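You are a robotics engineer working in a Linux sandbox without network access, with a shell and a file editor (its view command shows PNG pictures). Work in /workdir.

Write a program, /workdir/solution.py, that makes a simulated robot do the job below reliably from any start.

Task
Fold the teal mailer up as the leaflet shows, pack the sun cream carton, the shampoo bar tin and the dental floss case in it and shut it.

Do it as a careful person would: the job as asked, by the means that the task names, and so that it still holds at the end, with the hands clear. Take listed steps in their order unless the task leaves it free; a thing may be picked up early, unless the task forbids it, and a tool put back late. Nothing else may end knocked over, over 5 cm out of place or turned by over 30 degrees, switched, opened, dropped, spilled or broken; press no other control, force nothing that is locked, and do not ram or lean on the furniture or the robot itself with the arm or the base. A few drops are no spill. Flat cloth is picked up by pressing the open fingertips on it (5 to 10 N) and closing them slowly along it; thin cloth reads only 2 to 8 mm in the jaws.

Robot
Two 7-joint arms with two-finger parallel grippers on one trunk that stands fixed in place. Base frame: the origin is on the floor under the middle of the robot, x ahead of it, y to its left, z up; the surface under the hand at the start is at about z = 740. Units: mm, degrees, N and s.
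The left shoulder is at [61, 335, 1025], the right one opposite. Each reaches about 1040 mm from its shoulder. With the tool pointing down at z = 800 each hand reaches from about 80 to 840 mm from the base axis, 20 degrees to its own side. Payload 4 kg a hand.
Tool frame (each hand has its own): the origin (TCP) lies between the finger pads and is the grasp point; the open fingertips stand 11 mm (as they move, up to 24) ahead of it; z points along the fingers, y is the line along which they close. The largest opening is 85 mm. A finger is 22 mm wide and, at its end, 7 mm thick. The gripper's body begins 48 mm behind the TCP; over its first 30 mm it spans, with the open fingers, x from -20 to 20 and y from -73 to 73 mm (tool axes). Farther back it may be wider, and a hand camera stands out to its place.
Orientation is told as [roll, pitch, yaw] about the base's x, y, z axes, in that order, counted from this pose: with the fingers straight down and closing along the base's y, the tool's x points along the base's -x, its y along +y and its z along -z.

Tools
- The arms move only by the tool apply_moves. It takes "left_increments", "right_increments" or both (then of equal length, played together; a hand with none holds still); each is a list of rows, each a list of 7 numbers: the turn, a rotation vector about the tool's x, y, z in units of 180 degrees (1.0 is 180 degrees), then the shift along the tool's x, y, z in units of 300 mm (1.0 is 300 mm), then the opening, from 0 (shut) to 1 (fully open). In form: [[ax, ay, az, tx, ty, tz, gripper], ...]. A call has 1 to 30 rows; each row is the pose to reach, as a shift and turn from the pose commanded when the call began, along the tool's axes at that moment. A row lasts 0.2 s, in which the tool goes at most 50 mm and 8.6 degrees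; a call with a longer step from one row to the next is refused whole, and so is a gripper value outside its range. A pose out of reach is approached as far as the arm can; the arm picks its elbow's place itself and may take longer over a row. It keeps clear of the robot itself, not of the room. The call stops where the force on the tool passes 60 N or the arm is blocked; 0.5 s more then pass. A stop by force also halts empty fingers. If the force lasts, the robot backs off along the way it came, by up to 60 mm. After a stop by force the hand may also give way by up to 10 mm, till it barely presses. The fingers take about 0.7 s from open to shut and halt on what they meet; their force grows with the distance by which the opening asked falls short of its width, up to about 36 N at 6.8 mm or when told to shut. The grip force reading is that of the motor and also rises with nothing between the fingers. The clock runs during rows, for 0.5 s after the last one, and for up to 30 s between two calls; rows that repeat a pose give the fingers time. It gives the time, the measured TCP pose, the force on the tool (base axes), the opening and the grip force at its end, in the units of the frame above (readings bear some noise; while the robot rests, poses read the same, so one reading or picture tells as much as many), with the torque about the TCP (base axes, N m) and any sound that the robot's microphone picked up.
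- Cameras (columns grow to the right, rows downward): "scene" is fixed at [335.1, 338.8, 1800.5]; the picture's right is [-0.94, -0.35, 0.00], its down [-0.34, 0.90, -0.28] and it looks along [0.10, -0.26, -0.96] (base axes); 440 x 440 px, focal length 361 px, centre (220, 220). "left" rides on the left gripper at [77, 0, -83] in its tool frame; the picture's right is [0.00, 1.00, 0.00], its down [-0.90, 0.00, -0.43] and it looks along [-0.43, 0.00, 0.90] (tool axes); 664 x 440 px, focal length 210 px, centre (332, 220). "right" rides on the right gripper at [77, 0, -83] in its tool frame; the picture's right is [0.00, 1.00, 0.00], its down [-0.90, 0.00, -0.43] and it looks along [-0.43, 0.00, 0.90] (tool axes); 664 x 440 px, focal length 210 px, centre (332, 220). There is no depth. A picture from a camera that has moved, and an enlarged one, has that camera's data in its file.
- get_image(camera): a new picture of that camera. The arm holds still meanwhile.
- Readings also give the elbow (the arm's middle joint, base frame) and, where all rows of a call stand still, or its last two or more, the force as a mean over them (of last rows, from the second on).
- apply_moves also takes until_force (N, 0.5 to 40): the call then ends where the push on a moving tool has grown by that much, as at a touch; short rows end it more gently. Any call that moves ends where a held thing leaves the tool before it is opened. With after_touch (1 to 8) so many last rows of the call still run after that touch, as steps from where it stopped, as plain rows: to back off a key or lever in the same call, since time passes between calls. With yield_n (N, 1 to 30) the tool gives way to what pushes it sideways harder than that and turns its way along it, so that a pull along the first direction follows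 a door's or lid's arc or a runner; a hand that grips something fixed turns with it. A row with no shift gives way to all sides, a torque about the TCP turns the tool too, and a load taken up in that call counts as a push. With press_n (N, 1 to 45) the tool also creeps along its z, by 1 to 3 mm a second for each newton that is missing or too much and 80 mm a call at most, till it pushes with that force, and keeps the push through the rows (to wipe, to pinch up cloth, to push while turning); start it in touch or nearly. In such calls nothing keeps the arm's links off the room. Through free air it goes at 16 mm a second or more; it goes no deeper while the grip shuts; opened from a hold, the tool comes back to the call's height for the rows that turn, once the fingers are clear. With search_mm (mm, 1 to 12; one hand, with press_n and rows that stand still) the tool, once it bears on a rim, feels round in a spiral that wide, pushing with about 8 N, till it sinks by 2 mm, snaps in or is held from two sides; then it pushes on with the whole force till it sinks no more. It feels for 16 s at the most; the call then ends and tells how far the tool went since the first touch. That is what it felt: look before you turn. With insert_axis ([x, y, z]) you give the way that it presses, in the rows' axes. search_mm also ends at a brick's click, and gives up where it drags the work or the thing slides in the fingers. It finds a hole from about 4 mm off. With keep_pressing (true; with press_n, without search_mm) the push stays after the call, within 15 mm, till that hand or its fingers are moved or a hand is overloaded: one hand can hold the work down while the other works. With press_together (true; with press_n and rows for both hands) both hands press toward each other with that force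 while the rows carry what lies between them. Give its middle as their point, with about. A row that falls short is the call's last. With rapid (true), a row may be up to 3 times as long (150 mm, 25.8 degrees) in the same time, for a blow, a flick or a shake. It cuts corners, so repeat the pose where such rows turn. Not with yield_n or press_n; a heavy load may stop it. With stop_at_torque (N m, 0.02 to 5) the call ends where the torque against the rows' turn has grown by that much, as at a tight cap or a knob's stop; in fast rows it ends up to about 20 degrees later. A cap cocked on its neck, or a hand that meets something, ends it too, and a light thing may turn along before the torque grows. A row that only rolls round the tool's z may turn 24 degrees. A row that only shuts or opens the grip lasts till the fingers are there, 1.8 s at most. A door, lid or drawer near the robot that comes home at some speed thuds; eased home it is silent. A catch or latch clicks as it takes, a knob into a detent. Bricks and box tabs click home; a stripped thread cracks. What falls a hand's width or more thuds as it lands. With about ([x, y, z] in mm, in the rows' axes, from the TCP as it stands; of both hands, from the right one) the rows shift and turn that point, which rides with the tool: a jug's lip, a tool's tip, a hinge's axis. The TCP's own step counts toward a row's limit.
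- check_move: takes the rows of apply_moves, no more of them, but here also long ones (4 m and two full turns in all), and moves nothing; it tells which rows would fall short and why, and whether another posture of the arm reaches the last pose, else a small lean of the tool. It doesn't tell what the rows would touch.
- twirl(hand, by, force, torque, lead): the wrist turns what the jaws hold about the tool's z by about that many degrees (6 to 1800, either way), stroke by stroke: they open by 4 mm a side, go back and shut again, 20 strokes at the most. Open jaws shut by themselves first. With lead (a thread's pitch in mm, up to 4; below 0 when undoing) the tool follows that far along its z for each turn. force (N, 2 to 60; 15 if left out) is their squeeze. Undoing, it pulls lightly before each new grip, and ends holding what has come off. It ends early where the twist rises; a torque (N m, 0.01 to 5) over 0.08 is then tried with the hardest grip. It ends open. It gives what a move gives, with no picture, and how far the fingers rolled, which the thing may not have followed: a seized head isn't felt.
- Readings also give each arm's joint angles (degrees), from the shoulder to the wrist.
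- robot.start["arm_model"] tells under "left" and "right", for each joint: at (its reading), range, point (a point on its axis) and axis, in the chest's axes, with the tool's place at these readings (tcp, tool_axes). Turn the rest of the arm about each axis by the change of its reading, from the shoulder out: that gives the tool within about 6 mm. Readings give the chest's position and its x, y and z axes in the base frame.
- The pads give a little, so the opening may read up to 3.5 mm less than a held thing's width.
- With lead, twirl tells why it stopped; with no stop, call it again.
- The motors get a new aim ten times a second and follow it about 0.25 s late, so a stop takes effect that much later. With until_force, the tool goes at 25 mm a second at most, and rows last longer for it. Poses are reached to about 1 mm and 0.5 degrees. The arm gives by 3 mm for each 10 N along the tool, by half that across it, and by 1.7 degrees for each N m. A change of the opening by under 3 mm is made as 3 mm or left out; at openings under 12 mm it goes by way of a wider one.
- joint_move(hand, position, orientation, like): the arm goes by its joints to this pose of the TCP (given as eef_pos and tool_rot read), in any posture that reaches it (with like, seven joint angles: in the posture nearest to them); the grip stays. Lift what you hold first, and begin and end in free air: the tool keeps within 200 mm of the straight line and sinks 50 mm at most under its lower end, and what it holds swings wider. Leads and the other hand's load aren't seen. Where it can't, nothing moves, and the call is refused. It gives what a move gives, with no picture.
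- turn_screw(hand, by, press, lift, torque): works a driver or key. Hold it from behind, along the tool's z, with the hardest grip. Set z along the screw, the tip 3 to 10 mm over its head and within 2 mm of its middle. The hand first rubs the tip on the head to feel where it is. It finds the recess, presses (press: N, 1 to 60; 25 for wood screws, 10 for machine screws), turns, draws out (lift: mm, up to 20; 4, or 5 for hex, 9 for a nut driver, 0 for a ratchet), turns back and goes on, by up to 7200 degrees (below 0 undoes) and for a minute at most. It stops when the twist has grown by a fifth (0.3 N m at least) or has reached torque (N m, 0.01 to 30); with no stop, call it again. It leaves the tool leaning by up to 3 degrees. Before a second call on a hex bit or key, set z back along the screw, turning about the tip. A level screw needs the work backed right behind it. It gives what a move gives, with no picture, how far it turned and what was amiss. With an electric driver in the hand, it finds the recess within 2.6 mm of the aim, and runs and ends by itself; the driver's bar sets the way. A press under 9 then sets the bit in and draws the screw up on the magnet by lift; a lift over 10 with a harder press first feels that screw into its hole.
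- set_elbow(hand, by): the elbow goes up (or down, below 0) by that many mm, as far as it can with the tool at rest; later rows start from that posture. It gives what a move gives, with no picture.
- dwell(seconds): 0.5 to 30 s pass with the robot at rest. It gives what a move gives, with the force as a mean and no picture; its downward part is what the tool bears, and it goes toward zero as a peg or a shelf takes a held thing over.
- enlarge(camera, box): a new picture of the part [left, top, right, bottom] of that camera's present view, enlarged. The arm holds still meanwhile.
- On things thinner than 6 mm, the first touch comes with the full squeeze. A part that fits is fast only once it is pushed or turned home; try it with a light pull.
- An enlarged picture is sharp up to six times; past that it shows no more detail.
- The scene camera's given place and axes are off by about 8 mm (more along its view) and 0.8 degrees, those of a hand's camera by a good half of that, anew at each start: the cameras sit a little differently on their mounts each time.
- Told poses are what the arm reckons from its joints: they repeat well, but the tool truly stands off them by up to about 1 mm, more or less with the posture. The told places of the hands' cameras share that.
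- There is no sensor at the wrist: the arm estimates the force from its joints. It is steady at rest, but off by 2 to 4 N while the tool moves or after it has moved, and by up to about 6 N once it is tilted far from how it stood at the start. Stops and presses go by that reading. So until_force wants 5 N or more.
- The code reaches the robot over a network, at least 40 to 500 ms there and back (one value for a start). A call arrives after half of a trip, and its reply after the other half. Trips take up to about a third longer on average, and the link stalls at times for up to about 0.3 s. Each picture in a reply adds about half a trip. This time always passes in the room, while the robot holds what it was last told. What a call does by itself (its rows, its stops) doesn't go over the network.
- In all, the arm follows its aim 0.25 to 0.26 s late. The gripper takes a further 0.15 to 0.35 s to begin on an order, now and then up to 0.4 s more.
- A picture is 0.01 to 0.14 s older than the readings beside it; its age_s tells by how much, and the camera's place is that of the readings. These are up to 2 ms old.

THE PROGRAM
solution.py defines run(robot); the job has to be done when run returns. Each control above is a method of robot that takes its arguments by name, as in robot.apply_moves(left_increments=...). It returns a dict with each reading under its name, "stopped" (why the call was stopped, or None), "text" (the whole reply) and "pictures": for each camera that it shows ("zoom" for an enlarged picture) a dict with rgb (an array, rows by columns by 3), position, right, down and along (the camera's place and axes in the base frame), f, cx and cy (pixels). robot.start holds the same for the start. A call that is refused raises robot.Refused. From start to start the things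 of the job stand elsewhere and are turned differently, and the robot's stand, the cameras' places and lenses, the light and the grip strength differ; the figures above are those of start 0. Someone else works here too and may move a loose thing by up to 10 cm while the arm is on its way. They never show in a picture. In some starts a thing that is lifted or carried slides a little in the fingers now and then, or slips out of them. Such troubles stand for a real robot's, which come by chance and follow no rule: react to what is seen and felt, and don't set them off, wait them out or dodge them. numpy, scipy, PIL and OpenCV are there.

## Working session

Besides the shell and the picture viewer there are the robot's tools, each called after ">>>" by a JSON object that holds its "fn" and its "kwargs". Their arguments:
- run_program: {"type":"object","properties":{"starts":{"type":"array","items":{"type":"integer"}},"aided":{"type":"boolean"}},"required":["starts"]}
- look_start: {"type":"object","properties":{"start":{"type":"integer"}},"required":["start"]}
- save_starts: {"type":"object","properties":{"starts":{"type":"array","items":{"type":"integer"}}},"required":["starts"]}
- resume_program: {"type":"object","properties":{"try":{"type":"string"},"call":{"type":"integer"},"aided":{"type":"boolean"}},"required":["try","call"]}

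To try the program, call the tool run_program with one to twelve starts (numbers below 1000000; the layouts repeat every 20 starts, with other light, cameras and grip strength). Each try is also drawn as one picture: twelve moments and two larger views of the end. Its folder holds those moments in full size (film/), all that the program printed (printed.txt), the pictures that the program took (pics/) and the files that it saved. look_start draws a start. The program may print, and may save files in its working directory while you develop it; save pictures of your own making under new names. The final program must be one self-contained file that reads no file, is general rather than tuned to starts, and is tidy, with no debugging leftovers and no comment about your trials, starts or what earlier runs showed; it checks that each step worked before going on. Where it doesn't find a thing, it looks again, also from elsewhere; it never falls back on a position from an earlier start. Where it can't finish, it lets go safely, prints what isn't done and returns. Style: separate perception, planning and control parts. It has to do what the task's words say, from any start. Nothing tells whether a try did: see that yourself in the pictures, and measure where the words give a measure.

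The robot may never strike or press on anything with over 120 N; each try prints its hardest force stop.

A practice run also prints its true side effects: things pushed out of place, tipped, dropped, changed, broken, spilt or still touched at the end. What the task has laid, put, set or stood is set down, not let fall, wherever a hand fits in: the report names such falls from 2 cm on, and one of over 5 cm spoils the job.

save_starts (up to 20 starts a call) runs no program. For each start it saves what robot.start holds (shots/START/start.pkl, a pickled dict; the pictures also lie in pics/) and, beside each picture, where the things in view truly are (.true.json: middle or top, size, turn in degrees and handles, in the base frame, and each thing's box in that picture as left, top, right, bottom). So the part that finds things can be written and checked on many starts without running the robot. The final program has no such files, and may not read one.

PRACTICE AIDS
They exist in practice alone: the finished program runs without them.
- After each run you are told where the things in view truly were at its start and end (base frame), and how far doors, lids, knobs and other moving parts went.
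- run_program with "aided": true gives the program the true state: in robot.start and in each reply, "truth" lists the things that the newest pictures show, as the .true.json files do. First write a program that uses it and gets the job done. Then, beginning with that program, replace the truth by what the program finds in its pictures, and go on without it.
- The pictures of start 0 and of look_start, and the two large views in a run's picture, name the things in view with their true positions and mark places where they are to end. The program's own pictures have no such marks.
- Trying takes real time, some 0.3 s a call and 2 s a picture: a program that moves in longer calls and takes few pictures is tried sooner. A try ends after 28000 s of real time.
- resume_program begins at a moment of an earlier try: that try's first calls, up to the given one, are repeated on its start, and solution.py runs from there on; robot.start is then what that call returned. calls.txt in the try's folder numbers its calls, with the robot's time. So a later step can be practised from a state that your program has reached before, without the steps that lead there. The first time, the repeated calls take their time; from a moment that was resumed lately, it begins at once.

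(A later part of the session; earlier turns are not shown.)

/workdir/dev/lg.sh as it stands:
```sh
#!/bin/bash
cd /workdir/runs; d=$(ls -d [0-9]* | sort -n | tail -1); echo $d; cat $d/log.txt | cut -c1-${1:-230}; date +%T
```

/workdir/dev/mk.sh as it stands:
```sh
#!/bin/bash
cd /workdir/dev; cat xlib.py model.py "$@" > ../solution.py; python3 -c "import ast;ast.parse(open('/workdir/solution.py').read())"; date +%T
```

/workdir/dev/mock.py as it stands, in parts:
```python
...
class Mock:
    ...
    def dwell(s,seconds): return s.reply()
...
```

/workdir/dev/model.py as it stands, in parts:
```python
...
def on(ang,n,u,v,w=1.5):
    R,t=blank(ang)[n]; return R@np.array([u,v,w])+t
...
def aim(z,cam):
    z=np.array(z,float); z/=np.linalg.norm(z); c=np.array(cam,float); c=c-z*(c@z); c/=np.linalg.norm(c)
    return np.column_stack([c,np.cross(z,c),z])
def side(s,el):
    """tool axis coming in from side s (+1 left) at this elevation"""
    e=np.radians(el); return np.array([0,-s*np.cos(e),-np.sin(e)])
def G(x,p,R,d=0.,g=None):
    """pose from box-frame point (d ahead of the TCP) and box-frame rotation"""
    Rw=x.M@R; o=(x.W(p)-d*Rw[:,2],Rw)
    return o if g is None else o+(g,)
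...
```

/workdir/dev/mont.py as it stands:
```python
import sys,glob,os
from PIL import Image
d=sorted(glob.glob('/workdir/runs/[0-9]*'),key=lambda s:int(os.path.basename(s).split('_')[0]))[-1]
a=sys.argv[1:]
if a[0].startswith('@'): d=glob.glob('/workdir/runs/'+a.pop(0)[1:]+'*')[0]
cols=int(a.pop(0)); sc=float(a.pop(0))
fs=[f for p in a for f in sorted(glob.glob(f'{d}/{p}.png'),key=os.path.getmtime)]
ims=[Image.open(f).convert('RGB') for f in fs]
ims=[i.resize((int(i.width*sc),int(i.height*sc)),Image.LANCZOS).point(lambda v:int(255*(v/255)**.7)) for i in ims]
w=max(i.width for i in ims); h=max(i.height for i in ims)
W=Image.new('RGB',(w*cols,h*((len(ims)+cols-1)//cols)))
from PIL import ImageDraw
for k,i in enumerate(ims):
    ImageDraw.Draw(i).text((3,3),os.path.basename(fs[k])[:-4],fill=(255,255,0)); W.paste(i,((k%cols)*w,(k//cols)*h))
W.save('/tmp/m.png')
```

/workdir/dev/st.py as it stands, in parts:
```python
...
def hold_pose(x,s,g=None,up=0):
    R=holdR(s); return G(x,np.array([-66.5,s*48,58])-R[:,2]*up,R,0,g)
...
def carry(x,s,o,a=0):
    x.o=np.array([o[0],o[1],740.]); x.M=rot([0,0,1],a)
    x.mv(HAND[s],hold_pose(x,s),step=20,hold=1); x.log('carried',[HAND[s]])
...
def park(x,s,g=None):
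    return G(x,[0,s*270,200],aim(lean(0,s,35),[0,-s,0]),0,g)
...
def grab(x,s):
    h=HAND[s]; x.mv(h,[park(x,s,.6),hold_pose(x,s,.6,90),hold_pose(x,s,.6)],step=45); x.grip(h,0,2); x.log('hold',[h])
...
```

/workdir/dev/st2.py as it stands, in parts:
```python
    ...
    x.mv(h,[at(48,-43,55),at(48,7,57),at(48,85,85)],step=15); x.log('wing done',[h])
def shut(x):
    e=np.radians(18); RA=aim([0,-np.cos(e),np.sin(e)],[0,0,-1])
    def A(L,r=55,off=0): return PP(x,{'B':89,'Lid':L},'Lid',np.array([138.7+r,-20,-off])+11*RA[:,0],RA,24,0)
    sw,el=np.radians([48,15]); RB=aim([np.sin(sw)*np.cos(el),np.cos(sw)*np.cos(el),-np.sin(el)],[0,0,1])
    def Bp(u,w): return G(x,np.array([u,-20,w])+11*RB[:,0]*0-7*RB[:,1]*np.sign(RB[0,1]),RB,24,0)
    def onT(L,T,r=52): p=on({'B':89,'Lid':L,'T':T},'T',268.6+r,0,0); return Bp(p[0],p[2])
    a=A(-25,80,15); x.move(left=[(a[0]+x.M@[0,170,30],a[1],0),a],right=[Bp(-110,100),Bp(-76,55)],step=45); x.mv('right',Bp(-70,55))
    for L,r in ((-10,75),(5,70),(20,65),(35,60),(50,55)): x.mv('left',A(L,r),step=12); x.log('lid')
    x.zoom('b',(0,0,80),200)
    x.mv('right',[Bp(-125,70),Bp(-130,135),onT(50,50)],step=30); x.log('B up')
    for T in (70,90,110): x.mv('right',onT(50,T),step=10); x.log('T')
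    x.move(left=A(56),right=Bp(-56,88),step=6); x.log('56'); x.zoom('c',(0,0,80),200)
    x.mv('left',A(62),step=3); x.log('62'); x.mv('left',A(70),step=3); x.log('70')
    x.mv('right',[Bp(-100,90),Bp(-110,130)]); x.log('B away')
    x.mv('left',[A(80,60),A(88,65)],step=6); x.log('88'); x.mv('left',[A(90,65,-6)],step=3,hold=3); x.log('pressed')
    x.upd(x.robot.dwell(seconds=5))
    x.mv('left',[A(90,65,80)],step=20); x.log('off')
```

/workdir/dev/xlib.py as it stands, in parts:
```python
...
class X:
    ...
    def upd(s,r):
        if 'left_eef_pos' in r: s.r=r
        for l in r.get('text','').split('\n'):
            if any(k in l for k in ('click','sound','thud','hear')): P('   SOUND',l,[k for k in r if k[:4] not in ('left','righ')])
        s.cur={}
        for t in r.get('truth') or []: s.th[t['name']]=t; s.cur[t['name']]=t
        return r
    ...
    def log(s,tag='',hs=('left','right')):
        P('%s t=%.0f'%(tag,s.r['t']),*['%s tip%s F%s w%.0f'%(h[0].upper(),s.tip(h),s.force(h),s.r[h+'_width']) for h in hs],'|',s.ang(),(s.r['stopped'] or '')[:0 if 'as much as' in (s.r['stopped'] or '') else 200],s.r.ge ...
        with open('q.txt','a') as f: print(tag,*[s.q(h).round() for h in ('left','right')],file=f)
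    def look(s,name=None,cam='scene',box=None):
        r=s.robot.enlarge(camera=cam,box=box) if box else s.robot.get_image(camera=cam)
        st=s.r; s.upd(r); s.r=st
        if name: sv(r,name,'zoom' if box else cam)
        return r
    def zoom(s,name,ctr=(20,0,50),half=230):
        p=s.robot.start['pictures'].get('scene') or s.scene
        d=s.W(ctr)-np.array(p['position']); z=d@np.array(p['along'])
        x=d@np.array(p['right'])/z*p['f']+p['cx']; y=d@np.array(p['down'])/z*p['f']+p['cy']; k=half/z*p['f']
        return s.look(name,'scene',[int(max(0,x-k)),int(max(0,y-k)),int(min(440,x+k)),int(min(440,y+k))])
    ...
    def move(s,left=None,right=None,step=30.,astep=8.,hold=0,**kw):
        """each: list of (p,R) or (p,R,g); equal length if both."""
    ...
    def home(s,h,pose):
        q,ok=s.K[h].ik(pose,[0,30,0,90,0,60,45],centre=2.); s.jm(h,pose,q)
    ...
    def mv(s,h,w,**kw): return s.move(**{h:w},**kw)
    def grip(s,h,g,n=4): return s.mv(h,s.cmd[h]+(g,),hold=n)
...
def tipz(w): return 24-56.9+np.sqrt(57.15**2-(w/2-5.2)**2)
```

```bash
cd /workdir/dev; ./lg.sh 350 | sed -E 's/ (l|r)(BE|FE|I|O|W)=[0-9-]+//g' | cut -c1-200; python3 mont.py 3 1 a b c e l
```

```text
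030_start3
hold t=263 R tip[-67.2 -38.8  35.8] F[-0.6 -0.4 -4.7] w3 | B=89 F=90 | box [-1.  0.  2.] yaw -90 tilt 0  
carried t=265 R tip[-67.5 -39.   35.6] F[-1.9 -0.8 -3.4] w3 | B=89 F=90 Lid=-21 | box [-2.  0.  2.] yaw -90 tilt 0  
released t=269 R tip[  -0.4 -255.4  180.4] F[-0.7  0.  -2.7] w43 | B=89 Lid=-21 rG=1 | box [-2.  0.  1.] yaw -90 tilt 0  
{'name': 'shampoo bar tin', 'centre': [431.0, -170.0, 755.0], 'size': [53.0, 53.0, 19.0], 'yaw': -99.0, 'tilt': 0, 'foot_top_z': [746.0, 765.0]}
gripped t=275 R tip[ -20.1 -289.2    8.8] F[-0.8 -0.8 -1.6] w52 | B=89 F=90 rG=1 | box [-2.  0.  1.] yaw -90 tilt 0  
down t=280 R tip[-24.3  27.6   6. ] F[-0.9  1.  -3.8] w52 | B=89 F=90 | box [-2.  0.  1.] yaw -90 tilt 0  
open t=281 R tip[-24.2  27.6   6.1] F[-0.8  1.  -3.6] w62 | B=89 F=90 | box [-2.  0.  1.] yaw -90 tilt 0  
up t=283 R tip[-23.9  27.4 125.8] F[-0.9  1.1 -2.6] w62 | B=89 F=90 Lid=-21 | box [-2.  0.  1.] yaw -90 tilt 0  
{'name': 'dental floss case', 'centre': [516.0, -191.0, 754.0], 'size': [44.0, 50.0, 17.0], 'yaw': -85.0, 'tilt': 0, 'foot_top_z': [746.0, 763.0]}
gripped t=289 R tip[  65.1 -310.5    9.2] F[-1.9  1.  -0.9] w50 | B=89 rG=1 | box [-2.  0.  1.] yaw -90 tilt 0  
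down t=294 R tip[30.5 27.9  6.7] F[-2.2  0.6 -1.3] w50 | B=89 F=90 Lid=-23 | box [0. 2. 1.] yaw -89 tilt 0  
open t=296 R tip[30.1 27.6  6.8] F[-1.2  1.  -2.2] w59 | B=89 F=90 Lid=-23 | box [0. 2. 1.] yaw -89 tilt 0  
up t=297 R tip[ 30.   27.7 125.5] F[ 1.6  1.1 -3.3] w59 | B=89 F=90 Lid=-23 | box [0. 2. 1.] yaw -89 tilt 0  
{'name': 'sun cream carton', 'centre': [351.0, -182.0, 756.0], 'size': [105.0, 36.0, 21.0], 'yaw': -88.0, 'tilt': 0, 'foot_top_z': [746.0, 767.0]}
gripped t=303 R tip[-100.  -302.    11.4] F[-2.3  0.6 -4.1] w35 | F=90 | box [0. 2. 1.] yaw -89 tilt 0  
down t=308 R tip[  3.3 -37.2   9.2] F[-2.  -0.7 -2.8] w35 | B=89 F=90 Lid=-23 | box [0. 2. 1.] yaw -89 tilt 0  
open t=310 R tip[  3.3 -37.2   9.3] F[-2.1 -0.8 -2.7] w45 | B=89 F=90 Lid=-23 | box [0. 2. 1.] yaw -89 tilt 0  
up t=311 R tip[  4.  -38.5 125.4] F[-2.  -0.1 -3.8] w45 | B=89 F=90 Lid=-23 | box [0. 2. 1.] yaw -89 tilt 0  
hold t=320 L tip[-66.3  38.2  37. ] F[ 0.4 -1.   1.1] w3 | B=89 F=90 | box [0. 2. 2.] yaw -90 tilt 0  
tuck t=325 R tip[131.  -54.4 221.4] F[-1.5 -0.5 -5.1] w3 | B=89 F=90 Lid=-23 | box [0. 2. 2.] yaw -90 tilt 0  
top t=330 L tip[-66.4  38.   37. ] F[ 0.6 -1.9  0.9] w3 R tip[ 86.8 -54.5 195.5] F[-0.6  1.3  1.5] w3 | B=89 F=90 Lid=-21 T=111 | box [0. 1. 2.] yaw -90 tilt 0  
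let go t=336 R tip[  67.9 -127.6  259. ] F[ 0.5  0.5 -3.3] w30 | B=90 F=90 T=57 | box [0. 1. 2.] yaw -90 tilt 0  
wing t=340 R tip[ 136.2 -136.   111.6] F[-2.1  0.7 -6.3] w85 | B=90 F=90 rG=2 | box [0. 1. 2.] yaw -90 tilt 0  
wing t=341 R tip[ 106.1 -132.5  121.7] F[ 0.5  1.3 -4.7] w85 | B=91 F=91 rG=17 | box [-1.  1.  4.] yaw -91 tilt 1  
wing t=342 R tip[  86.3 -115.8  128.5] F[ 0.3 -2.1 -6.1] w86 | F=91 rG=44 | box [1. 2. 4.] yaw -90 tilt 2  
wing t=343 R tip[ 79. -88. 131.] F[-1.2 -1.7 -5.2] w86 | F=91 Lid=-14 rG=85 | box [1. 2. 4.] yaw -90 tilt 1  
wing swept t=345 R tip[ 86.6 -51.3 130.3] F[-2.4  0.1 -4.3] w70 | F=90 Lid=-20 T=57 rG=138 | box [0. 3. 2.] yaw -90 tilt 0  
wing squeezed t=347 R tip[ 75.8 -52.1 135.9] F[-1.2  1.  -5.1] w30 | F=90 Lid=-21 T=57 rG=148 | box [0. 2. 2.] yaw -90 tilt 0  
wing done t=350 R tip[  81.2 -169.   130.3] F[-1.7  0.3 -3.5] w85 | B=90 F=90 rG=80 | box [0. 2. 2.] yaw -90 tilt 0  
released t=356 L tip[  0.  256.  180.8] F[-1.  -0.1  0.9] w43 | rG=80 | box [0. 2. 1.] yaw -90 tilt 0  
hold t=361 R tip[-67.3 -38.6  35.4] F[-2.2  0.3 -3. ] w3 | B=90 F=90 rG=80 | box [-1.  2.  1.] yaw -90 tilt 0  
wing t=366 L tip[136.7 136.3 113. ] F[4.  0.8 1.9] w85 | B=90 F=90 lG=2 | box [-2.  2.  2.] yaw -90 tilt 0  
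wing t=367 L tip[106.8 132.  122.9] F[4.4 1.2 0.7] w85 | B=91 F=91 lG=15 | box [-3.  3.  4.] yaw -89 tilt 1  
wing t=368 L tip[ 87.3 116.2 129.7] F[2.8 2.2 1.4] w85 | F=91 lG=43 | box [-2.  2.  4.] yaw -90 tilt 1  
wing t=369 L tip[ 80.8  88.8 132.5] F[2.3 2.4 1.8] w86 | F=91 Lid=-13 lG=86 | box [-1.  1.  4.] yaw -90 tilt 1  
wing swept t=371 L tip[ 87.2  51.5 132.1] F[ 1.3 -0.2  3. ] w70 | F=90 Lid=-21 T=57 lG=139 | box [-1.  1.  2.] yaw -91 tilt 0  
wing squeezed t=372 L tip[ 76.6  51.6 137.5] F[ 2.  -0.2  2.3] w30 | F=90 Lid=-22 T=57 lG=151 | box [-1.  2.  2.] yaw -90 tilt 0  
wing done t=375 L tip[ 82.8 168.9 131.3] F[ 1.7 -1.5  3.8] w85 | B=90 F=90 lG=81 | box [-2.  2.  2.] yaw -90 tilt 0  
carried t=379 R tip[-66.4 -38.8  35.9] F[-1.6 -2.  -5. ] w3 | B=90 F=90 lG=81 | box [-0.8  2.7  2. ] yaw -62 tilt 0  
released t=383 R tip[  -0.2 -255.8  180. ] F[-1.7  0.9 -2.4] w43 | Lid=-21 T=57 lG=81 rG=80 | box [-0.8  2.7  1. ] yaw -62 tilt 0  
lid t=392 L tip[ 94.6 -23.8 146.6] F[ 3.7 -1.1  1.9] w0 R tip[-75.2 -14.   54.9] F[-0.3  2.6 -4.5] w0 | B=91 F=90 Lid=-14 T=56 lG=81 rG=80 | box [-3.5  4.1  1. ] yaw -60 tilt 0  
lid t=394 L tip[ 75.  -24.  145.9] F[ 3.4 -0.8  2.8] w0 R tip[-75.2 -14.2  55.2] F[-2.5  1.8 -5.1] w0 | B=91 F=91 Lid=-2 T=56 lG=81 rG=80 | box [-5.2  5.1  1. ] yaw -58 tilt 0  
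lid t=395 L tip[ 58.1 -23.3 140.3] F[ 3.5 -2.1  2.4] w0 R tip[-75.5 -14.3  55.3] F[-2.   0.9 -5. ] w0 | B=91 F=91 Lid=13 T=56 lG=81 rG=80 | box [-5.2  5.1  2. ] yaw -58 tilt 0  
lid t=396 L tip[ 47.4 -23.3 134.4] F[ 9.3 -1.2  8.4] w0 R tip[-77.2 -14.   55.4] F[-4.2  0.3 -2.7] w0 | B=91 F=91 Lid=22 T=56 lG=82 rG=82 | box [-7.9  6.5  2. ] yaw -57 tilt 0  
lid t=397 L tip[ 34.5 -23.6 120.8] F[ 5.  -0.8  4.1] w0 R tip[-77.6 -13.6  55.4] F[-3.8  0.7 -2.3] w0 | B=91 F=91 Lid=41 T=56 lG=88 rG=88 | box [-8.8  6.9  1. ] yaw -56 tilt 0  
B up t=399 L tip[ 34.3 -23.6 120.4] F[ 3.1 -1.1  3.2] w0 R tip[-87.6 -14.7 152.4] F[-0.8  2.3 -5.7] w0 | B=91 F=91 Lid=22 T=56 lG=82 rG=82 | box [-28.9   5.2   1. ] yaw -56 tilt 0  
T t=401 L tip[ 34.4 -23.7 120.4] F[ 2.9 -1.6  2.2] w0 R tip[-81.5 -14.1 134.6] F[ 0.9  1.9 -3.6] w0 | B=91 F=91 Lid=21 T=56 lG=81 rG=81 | box [-28.9   5.2   1. ] yaw -56 tilt 0  
T t=402 L tip[ 34.2 -23.7 120.5] F[ 2.8 -1.7  2.6] w0 R tip[-70.8 -14.1 120.8] F[-2.4  0.6 -2.5] w0 | B=91 F=91 Lid=20 T=56 lG=81 rG=81 | box [-30.3   4.8   1. ] yaw -56 tilt 0  
T t=403 L tip[ 34.4 -23.7 120.5] F[ 2.6 -1.5  2.3] w0 R tip[-55.6 -14.6 110.2] F[-1.   2.6 -3.7] w0 | B=91 F=91 Lid=20 T=56 lG=81 rG=81 | box [-30.3   4.8   1. ] yaw -56 tilt 0  
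56 t=404 L tip[ 29.5 -23.9 116. ] F[ 2.3 -1.2  2.1] w0 R tip[-61.  -14.3  88. ] F[-0.6  2.  -3.3] w0 | B=91 F=91 Lid=21 T=56 lG=81 rG=82 | box [-36.1   4.5   1. ] yaw -56 tilt 0  
62 t=406 L tip[ 25.1 -24.3 112.4] F[ 2.3 -1.4  2.7] w0 R tip[-61.1 -14.2  88.4] F[-0.7  2.1 -3.2] w0 | B=91 F=91 Lid=24 T=56 lG=83 rG=83 | box [-42.4   3.3   1. ] yaw -54 tilt 0  
70 t=407 L tip[ 20.6 -24.3 106.2] F[ 1.6 -2.   3. ] w0 R tip[-61.1 -14.2  88.3] F[-0.5  2.3 -3.5] w0 | B=91 F=91 Lid=23 T=56 rG=83 | box [-55.    0.9   1. ] yaw -50 tilt 0  
B away t=409 L tip[ 20.6 -24.3 106.2] F[ 2.  -1.8  2.7] w0 R tip[-114.6  -14.2  129.6] F[ 0.9  2.1 -4.5] w0 | B=91 F=91 Lid=23 T=56 lG=82 rG=82 | box [-55.    0.9   1. ] yaw -50 tilt 0  
88 t=411 L tip[  3.6 -23.9  89.9] F[ 1.9 -2.2  3.7] w0 R tip[-114.6  -14.4  129.6] F[-1.2  0.4 -4.7] w0 | B=91 F=91 Lid=21 T=56 lG=82 rG=81 | box [-87.   -8.1   1. ] yaw -41 tilt 0  
pressed t=413 L tip[  3.2 -24.   81.7] F[ 2.8 -1.4  2.4] w0 R tip[-114.6  -14.4  129.6] F[-1.3  0.4 -4.6] w0 | B=91 F=91 Lid=19 T=56 lG=81 rG=80 | box [-91.5 -10.2   1. ] yaw -39 tilt 0  
off t=420 L tip[  4.5 -24.  167.8] F[ 1.7 -1.6  1.7] w0 R tip[-114.6  -14.4  129.6] F[-1.2  0.4 -4.6] w0 | B=91 F=91 Lid=18 T=56 lG=81 rG=80 | box [-91.5 -10.2   1. ] yaw -39 tilt 0  
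 t=424 L tip[  0.3 256.1 181.3] F[ 1.3 -0.9  1.4] w0 R tip[   0.4 -256.1  179.5] F[ 0.6  2.  -4.2] w0 | Lid=16 T=56 lG=81 rG=63 | box [-92.  -11.1   1. ] yaw -39 tilt 0  
later t=445 L tip[  0.3 256.1 181.2] F[ 1.4 -0.9  1.3] w0 R tip[   0.5 -256.   179.5] F[ 0.5  2.  -4.1] w0 | Lid=16 T=56 lG=81 rG=63 | box [-92.  -11.1   1. ] yaw -39 tilt 0  
06:18:10
```

View /tmp/m.png

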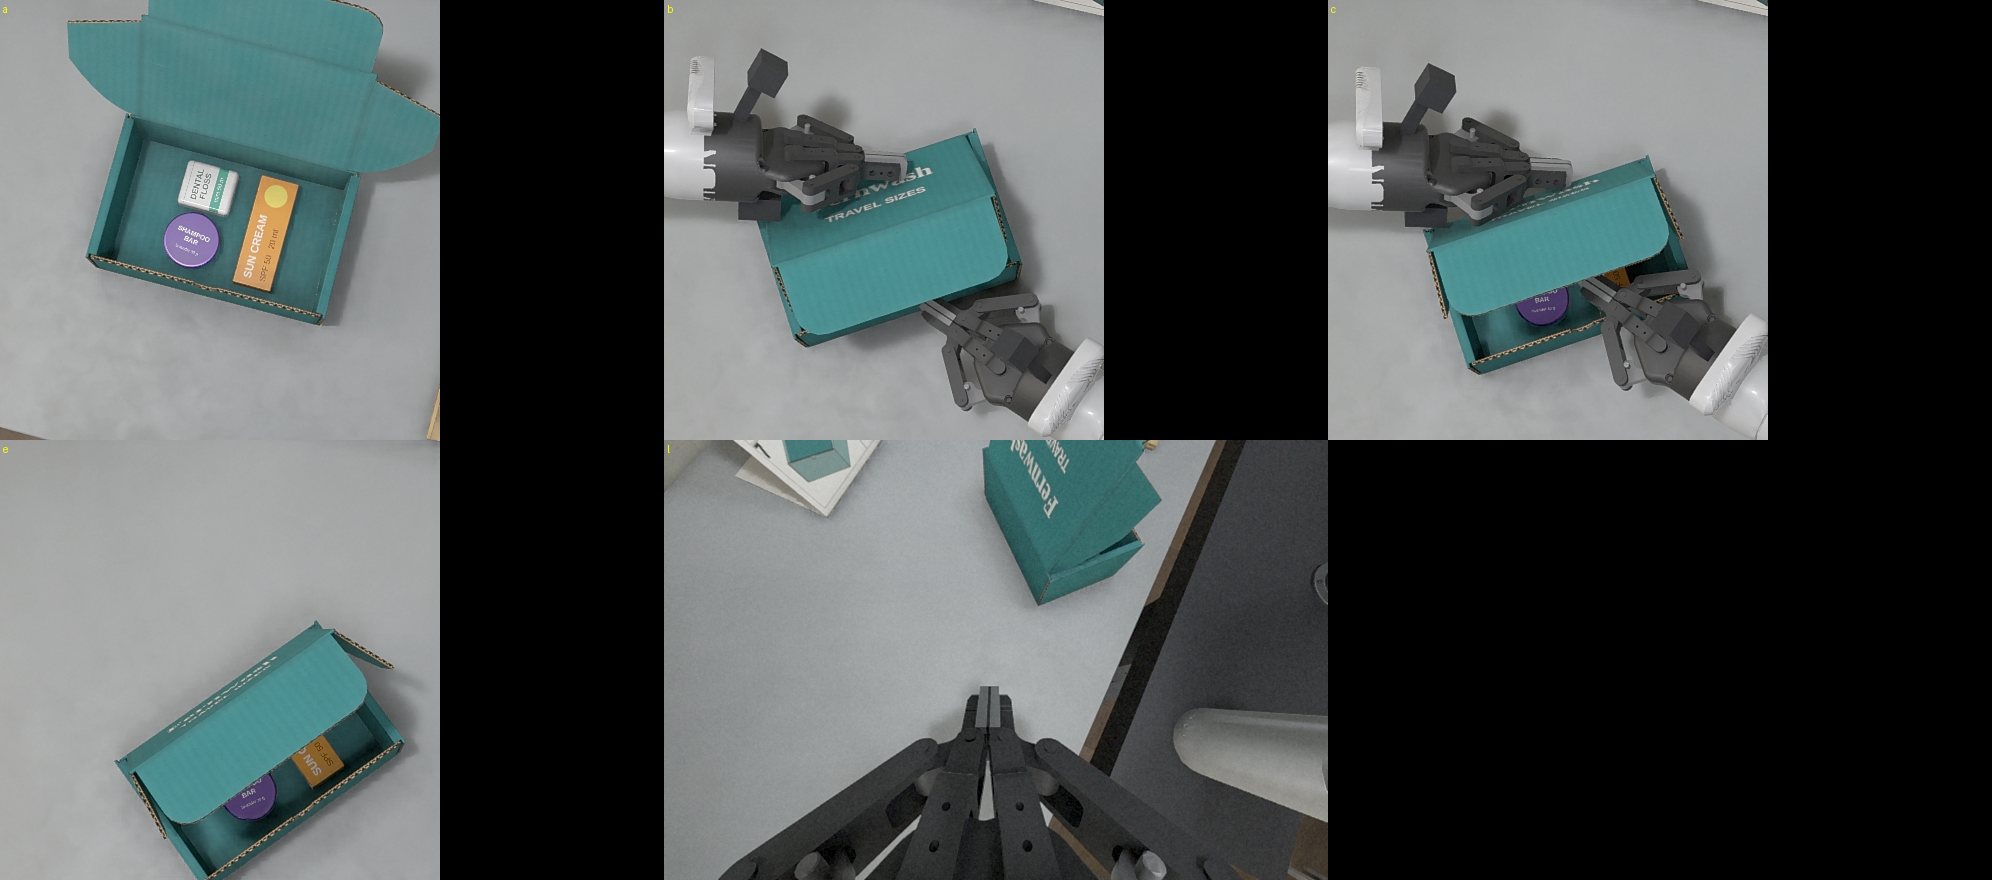

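```bash
cd /workdir/dev; python3 - <<'E'
s=open('st2.py').read()
s=s[:s.index('def shut')]+'''def shut(x):
    ang=lambda L,T=0:{'B':90,'Lid':L,'T':T}
    def A(L,r=55,gap=0,off=0,back=0):
        up=on(ang(L),'Lid',138.7+r,0,-off); low=np.array([68+gap,0,45]); c=up-low; g=min(np.linalg.norm(c),84)
        e=max(np.radians(10),np.arctan2(-c[0],c[2])); R=aim([-np.cos(e),0,-np.sin(e)],[0,-1,0]); n=np.array([-np.sin(e),0,np.cos(e)])
        return G(x,up-n*g/2,R,tipz(g)+back,g/85)
    e=np.radians(15); RB=aim([np.cos(e),0,-np.sin(e)],[0,0,1]); gb=60
    def Bp(u,w): return G(x,np.array([u,0,w])+11*RB[:,0],RB,tipz(gb),gb/85)
    def onT(L,T,r=50): p=on(ang(L,T),'T',268.6+r,0,0); return Bp(p[0],p[2])
    up=lambda a,h:(a[0]+[0,0,h],)+a[1:]
    x.move(left=[up(A(-24,back=90),80),A(-24,back=90),A(-24,back=15)],right=[Bp(-150,130),Bp(-130,50),Bp(-80,40)],step=45); x.mv('right',Bp(-73.7,40),step=5)
    for L in (-10,10,25,40,54): x.mv('left',A(L,gap=3),step=8); x.log('lid')
    x.mv('left',A(55),hold=1); x.log('lid'); x.zoom('b',(0,0,80),200)
    x.mv('right',[Bp(-135,50),Bp(-135,150),onT(54,45)],step=30); x.log('B up')
    for T in (70,90,110): x.mv('right',onT(54,T),step=8); x.log('T')
    x.move(left=A(58),right=Bp(-57,84),step=5); x.log('58'); x.zoom('c',(0,0,80),200)
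    x.move(left=A(63),right=Bp(-59,83),step=3); x.log('63'); x.move(left=A(69),right=Bp(-64,83),step=3); x.log('69')
    x.mv('right',[Bp(-110,90),Bp(-130,130)]); x.log('B away')
    x.mv('left',[A(80,gap=2),A(90,gap=2)],step=5); x.log('90'); x.mv('left',[A(90,gap=2,off=-5)],step=3,hold=3); x.log('pressed')
    x.upd(x.robot.dwell(seconds=5))
    x.mv('left',[A(90,gap=2,back=100)],step=20); x.log('off')
'''
open('st2.py','w').write(s)
E
grep -n "" ../runs/030_start3/calls.txt | sed -n 186,197p
cat > e17.py <<'E'
def run(robot):
    x=X(robot); x.o=np.array([450,121,740.]); x.M=np.eye(3)
    if getattr(robot,'mock',None) is True: x.home('left',park(x,1)); x.home('right',park(x,-1)); grab(x,-1)
    else: x.scene=x.look()['pictures']['scene']; x.cmd['right']=hold_pose(x,-1)
    x.mv('left',(np.array([450,480,950.]),x.cmd['left'][1]),step=45)
    for a in (30,60,90): carry(x,-1,(450,121),a)
    x.grip('right',.5,2); x.mv('right',[hold_pose(x,-1,.5,90),(np.array([450,-120,980.]),aim(side(-1,40),[0,0,1]))],step=45)
    x.look(); shut(x)
    x.look(); x.log(); x.zoom('e',(0,0,50),200); x.look('l','left'); x.look('r','right'); x.look(); x.upd(x.robot.dwell(seconds=20)); x.log('later')
E
./mk.sh st.py st2.py e17.py; rm q.txt; OMP_NUM_THREADS=1 python3 mock.py 3; cat q.txt
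```

```text
186:186 372.5 s apply_moves
187:187 375.1 s apply_moves
188:188 376.9 s apply_moves
189:189 378.6 s apply_moves
190:190 380.4 s apply_moves
191:191 383.2 s apply_moves
192:192 383.3 s get_image
193:193 389.0 s apply_moves
194:194 390.5 s apply_moves
195:195 392.5 s apply_moves
196:196 393.7 s apply_moves
197:197 394.7 s apply_moves
06:20:53
start 3
hold [-47.  32. -23.  98. -20.  69. 126.] [ 29.  41. -18. 108. -16.  18.  63.]
carried [-53.  37. -21.  86. -16.  79. 129.] [ 17.  48. -27.  95.  -4.  38.  88.]
carried [-53.  37. -21.  86. -16.  79. 129.] [ 17.  58. -31.  73.   7.  63. 110.]
carried [-53.  37. -21.  86. -16.  79. 129.] [ 24.  69. -34.  45.  17.  87. 134.]
lid [-38.  69. -17. 104. -53.  71.  74.] [-32.  96. -64. 110. -29.  10. 136.]
lid [-37.  69. -18. 106. -55.  69.  75.] [-32.  96. -64. 110. -29.  10. 136.]
lid [-34.  62. -18. 110. -57.  63.  73.] [-32.  96. -64. 110. -29.  10. 136.]
lid [-29.  55. -16. 113. -58.  56.  69.] [-32.  96. -64. 110. -29.  10. 136.]
lid [-24.  48. -15. 115. -58.  49.  64.] [-32.  96. -64. 110. -29.  10. 136.]
lid [-24.  49. -15. 115. -58.  50.  65.] [-32.  96. -64. 110. -29.  10. 136.]
B up [-24.  49. -15. 115. -58.  50.  65.] [-34.  82. -70. 115. -30.  11. 125.]
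T [-24.  49. -15. 115. -58.  50.  65.] [-33.  86. -69. 115. -28.  10. 125.]
T [-24.  49. -15. 115. -58.  50.  65.] [-32.  88. -69. 114. -26.   8. 125.]
T [-24.  49. -15. 115. -58.  50.  65.] [-30.  90. -70. 113. -25.   6. 125.]
58 [-23.  48. -14. 116. -58.  48.  63.] [-30.  92. -69. 112. -22.   6. 124.]
63 [-20.  45. -14. 116. -57.  46.  61.] [-30.  92. -69. 112. -22.   7. 124.]
69 [-17.  43. -12. 117. -56.  43.  57.] [-31.  92. -68. 112. -21.   7. 124.]
B away [-17.  43. -12. 117. -56.  43.  57.] [-40.  83. -68. 116. -21.  16. 119.]
90 [ -0.  35.  -4. 117. -47.  36.  37.] [-40.  83. -68. 116. -21.  16. 119.]
pressed [  5.  34.  -1. 116. -43.  35.  31.] [-40.  83. -68. 116. -21.  16. 119.]
off [ -2.  25.   3. 112. -37.  52.  30.] [-40.  83. -68. 116. -21.  16. 119.]
 [ -2.  25.   3. 112. -37.  52.  30.] [-40.  83. -68. 116. -21.  16. 119.]
later [ -2.  25.   3. 112. -37.  52.  30.] [-40.  83. -68. 116. -21.  16. 119.]
```

```bash
cd /workdir/dev; ls; wc -l *.py; cat st2.py; cat e17.py
```

```text
e1.py
e10.py
e11.py
e12.py
e13.py
e14.py
e15.py
e16.py
e17.py
e2.py
e3.py
e4.py
e5.py
e6.py
e7.py
e8.py
e9.py
edge.py
gortho.py
kin.py
lg.sh
mk.sh
mock.py
model.py
mont.py
ortho.py
q.txt
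st.py
st2.py
t1.py
xlib.py
   20 e1.py
    6 e10.py
   20 e11.py
    7 e12.py
   19 e13.py
   10 e14.py
    6 e15.py
   11 e16.py
    9 e17.py
   17 e2.py
   26 e3.py
   23 e4.py
   17 e5.py
   31 e6.py
   25 e7.py
   28 e8.py
   14 e9.py
   11 edge.py
   22 gortho.py
   30 kin.py
   51 mock.py
   89 model.py
   15 mont.py
   33 ortho.py
  113 st.py
   50 st2.py
   10 t1.py
  157 xlib.py
  870 total
def PP(x,ang,n,p,R,d=0.,g=None):
    Rp,t=blank(ang)[n]; return G(x,Rp@np.array(p,float)+t,Rp@R,d,g)
ITEMS=[('shampoo bar tin',53,19,(-23,27)),('dental floss case',50,17,(31,27)),('sun cream carton',36,21,(4,-38))]
def pack(x):
    h='right'; Rb=aim(DOWN,[-1,0,0])
    for n,wd,ht_,(u,v) in ITEMS:
        t=x.th[n]; c=np.array(t['centre'],float); P(t)
        yaw={'shampoo bar tin':0,'dental floss case':t['yaw'],'sun cream carton':t['yaw']}[n]
        yaw=(yaw+140)%180-140; R=rot([0,0,1],yaw)@Rb; g=(wd+24)/85
        z=746+7+tipz(wd)
        x.mv(h,[(np.array([c[0],c[1],930]),R,g),(np.array([c[0],c[1],z]),R,g)],step=45); x.grip(h,0,2); x.log('gripped',[h])
        x.mv(h,[(np.array([c[0],c[1],880]),R),G(x,[u,v,125],Rb,24),G(x,[u,v,30],Rb,tipz(wd))],step=40)
        x.mv(h,G(x,[u,v,10],Rb,tipz(wd)),step=8,hold=1); x.log('down',[h]); x.grip(h,(wd+9)/85,2); x.log('open',[h])
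        x.mv(h,G(x,[u,v,125],Rb,24),step=40); x.log('up',[h])
def tuck(x,s,top=112,L=-22,el=35):
    h=HAND[s]; e=np.radians(el); z=np.array([-np.sin(e),-s*np.cos(e),0]); R=aim(z,[1,0,0]); p=np.array([268.6+45,s*74,1.5])
    at=lambda T,g,out=0:PP(x,{'B':89,'Lid':L,'T':T},'T',p-z*out,R,0,g)
    x.mv(h,[at(0,.7,90),at(0,.7)],step=45); x.grip(h,0,2); x.log('tuck',[h])
    x.mv(h,[at(T,0) for T in np.linspace(0,top,15)[1:]],hold=2); x.log('top')
    x.mv(h,[at(T,0) for T in np.linspace(top,60,7)[1:]]); x.grip(h,.35,1); x.mv(h,at(60,.35,90)); x.log('let go',[h])
def wing(x,s,phi=150,L=-18,r=62):
    h=HAND[s]; e=np.radians(15); R=aim([-np.sin(e),-s*np.cos(e),0],[1,0,0])
    def at(a,b,g): return PP(x,{'B':89,'Lid':L},'Lid',[138.7+r,s*(97.3+b),1.5+a-g/2],R,tipz(g),g/85)
    x.mv(h,[at(-40,120,85),at(-40,52,85)],step=45)
    for p in [(-10,52,85),(22,48,85),(42,32,85),(50,4,85)]: x.mv(h,at(*p),step=15); x.log('wing',[h])
    x.mv(h,[at(44,-21,85),at(35,-38,70)],step=15); x.log('wing swept',[h])
    g=45*np.tan(np.radians(180-phi))+3
    x.mv(h,[at(g-1.5,-45,g)],step=5,hold=3); x.log('wing squeezed',[h])
    x.mv(h,[at(48,-43,55),at(48,7,57),at(48,85,85)],step=15); x.log('wing done',[h])
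def shut(x):
    ang=lambda L,T=0:{'B':90,'Lid':L,'T':T}
    def A(L,r=55,gap=0,off=0,back=0):
        up=on(ang(L),'Lid',138.7+r,0,-off); low=np.array([68+gap,0,45]); c=up-low; g=min(np.linalg.norm(c),84)
        e=max(np.radians(10),np.arctan2(-c[0],c[2])); R=aim([-np.cos(e),0,-np.sin(e)],[0,-1,0]); n=np.array([-np.sin(e),0,np.cos(e)])
        return G(x,up-n*g/2,R,tipz(g)+back,g/85)
    e=np.radians(15); RB=aim([np.cos(e),0,-np.sin(e)],[0,0,1]); gb=60
    def Bp(u,w): return G(x,np.array([u,0,w])+11*RB[:,0],RB,tipz(gb),gb/85)
    def onT(L,T,r=50): p=on(ang(L,T),'T',268.6+r,0,0); return Bp(p[0],p[2])
    up=lambda a,h:(a[0]+[0,0,h],)+a[1:]
    x.move(left=[up(A(-24,back=90),80),A(-24,back=90),A(-24,back=15)],right=[Bp(-150,130),Bp(-130,50),Bp(-80,40)],step=45); x.mv('right',Bp(-73.7,40),step=5)
    for L in (-10,10,25,40,54): x.mv('left',A(L,gap=3),step=8); x.log('lid')
    x.mv('left',A(55),hold=1); x.log('lid'); x.zoom('b',(0,0,80),200)
    x.mv('right',[Bp(-135,50),Bp(-135,150),onT(54,45)],step=30); x.log('B up')
    for T in (70,90,110): x.mv('right',onT(54,T),step=8); x.log('T')
    x.move(left=A(58),right=Bp(-57,84),step=5); x.log('58'); x.zoom('c',(0,0,80),200)
    x.move(left=A(63),right=Bp(-59,83),step=3); x.log('63'); x.move(left=A(69),right=Bp(-64,83),step=3); x.log('69')
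    x.mv('right',[Bp(-110,90),Bp(-130,130)]); x.log('B away')
    x.mv('left',[A(80,gap=2),A(90,gap=2)],step=5); x.log('90'); x.mv('left',[A(90,gap=2,off=-5)],step=3,hold=3); x.log('pressed')
    x.upd(x.robot.dwell(seconds=5))
    x.mv('left',[A(90,gap=2,back=100)],step=20); x.log('off')
def run(robot):
    x=X(robot); x.o=np.array([450,121,740.]); x.M=np.eye(3)
    if getattr(robot,'mock',None) is True: x.home('left',park(x,1)); x.home('right',park(x,-1)); grab(x,-1)
    else: x.scene=x.look()['pictures']['scene']; x.cmd['right']=hold_pose(x,-1)
    x.mv('left',(np.array([450,480,950.]),x.cmd['left'][1]),step=45)
    for a in (30,60,90): carry(x,-1,(450,121),a)
    x.grip('right',.5,2); x.mv('right',[hold_pose(x,-1,.5,90),(np.array([450,-120,980.]),aim(side(-1,40),[0,0,1]))],step=45)
    x.look(); shut(x)
    x.look(); x.log(); x.zoom('e',(0,0,50),200); x.look('l','left'); x.look('r','right'); x.look(); x.upd(x.robot.dwell(seconds=20)); x.log('later')
```

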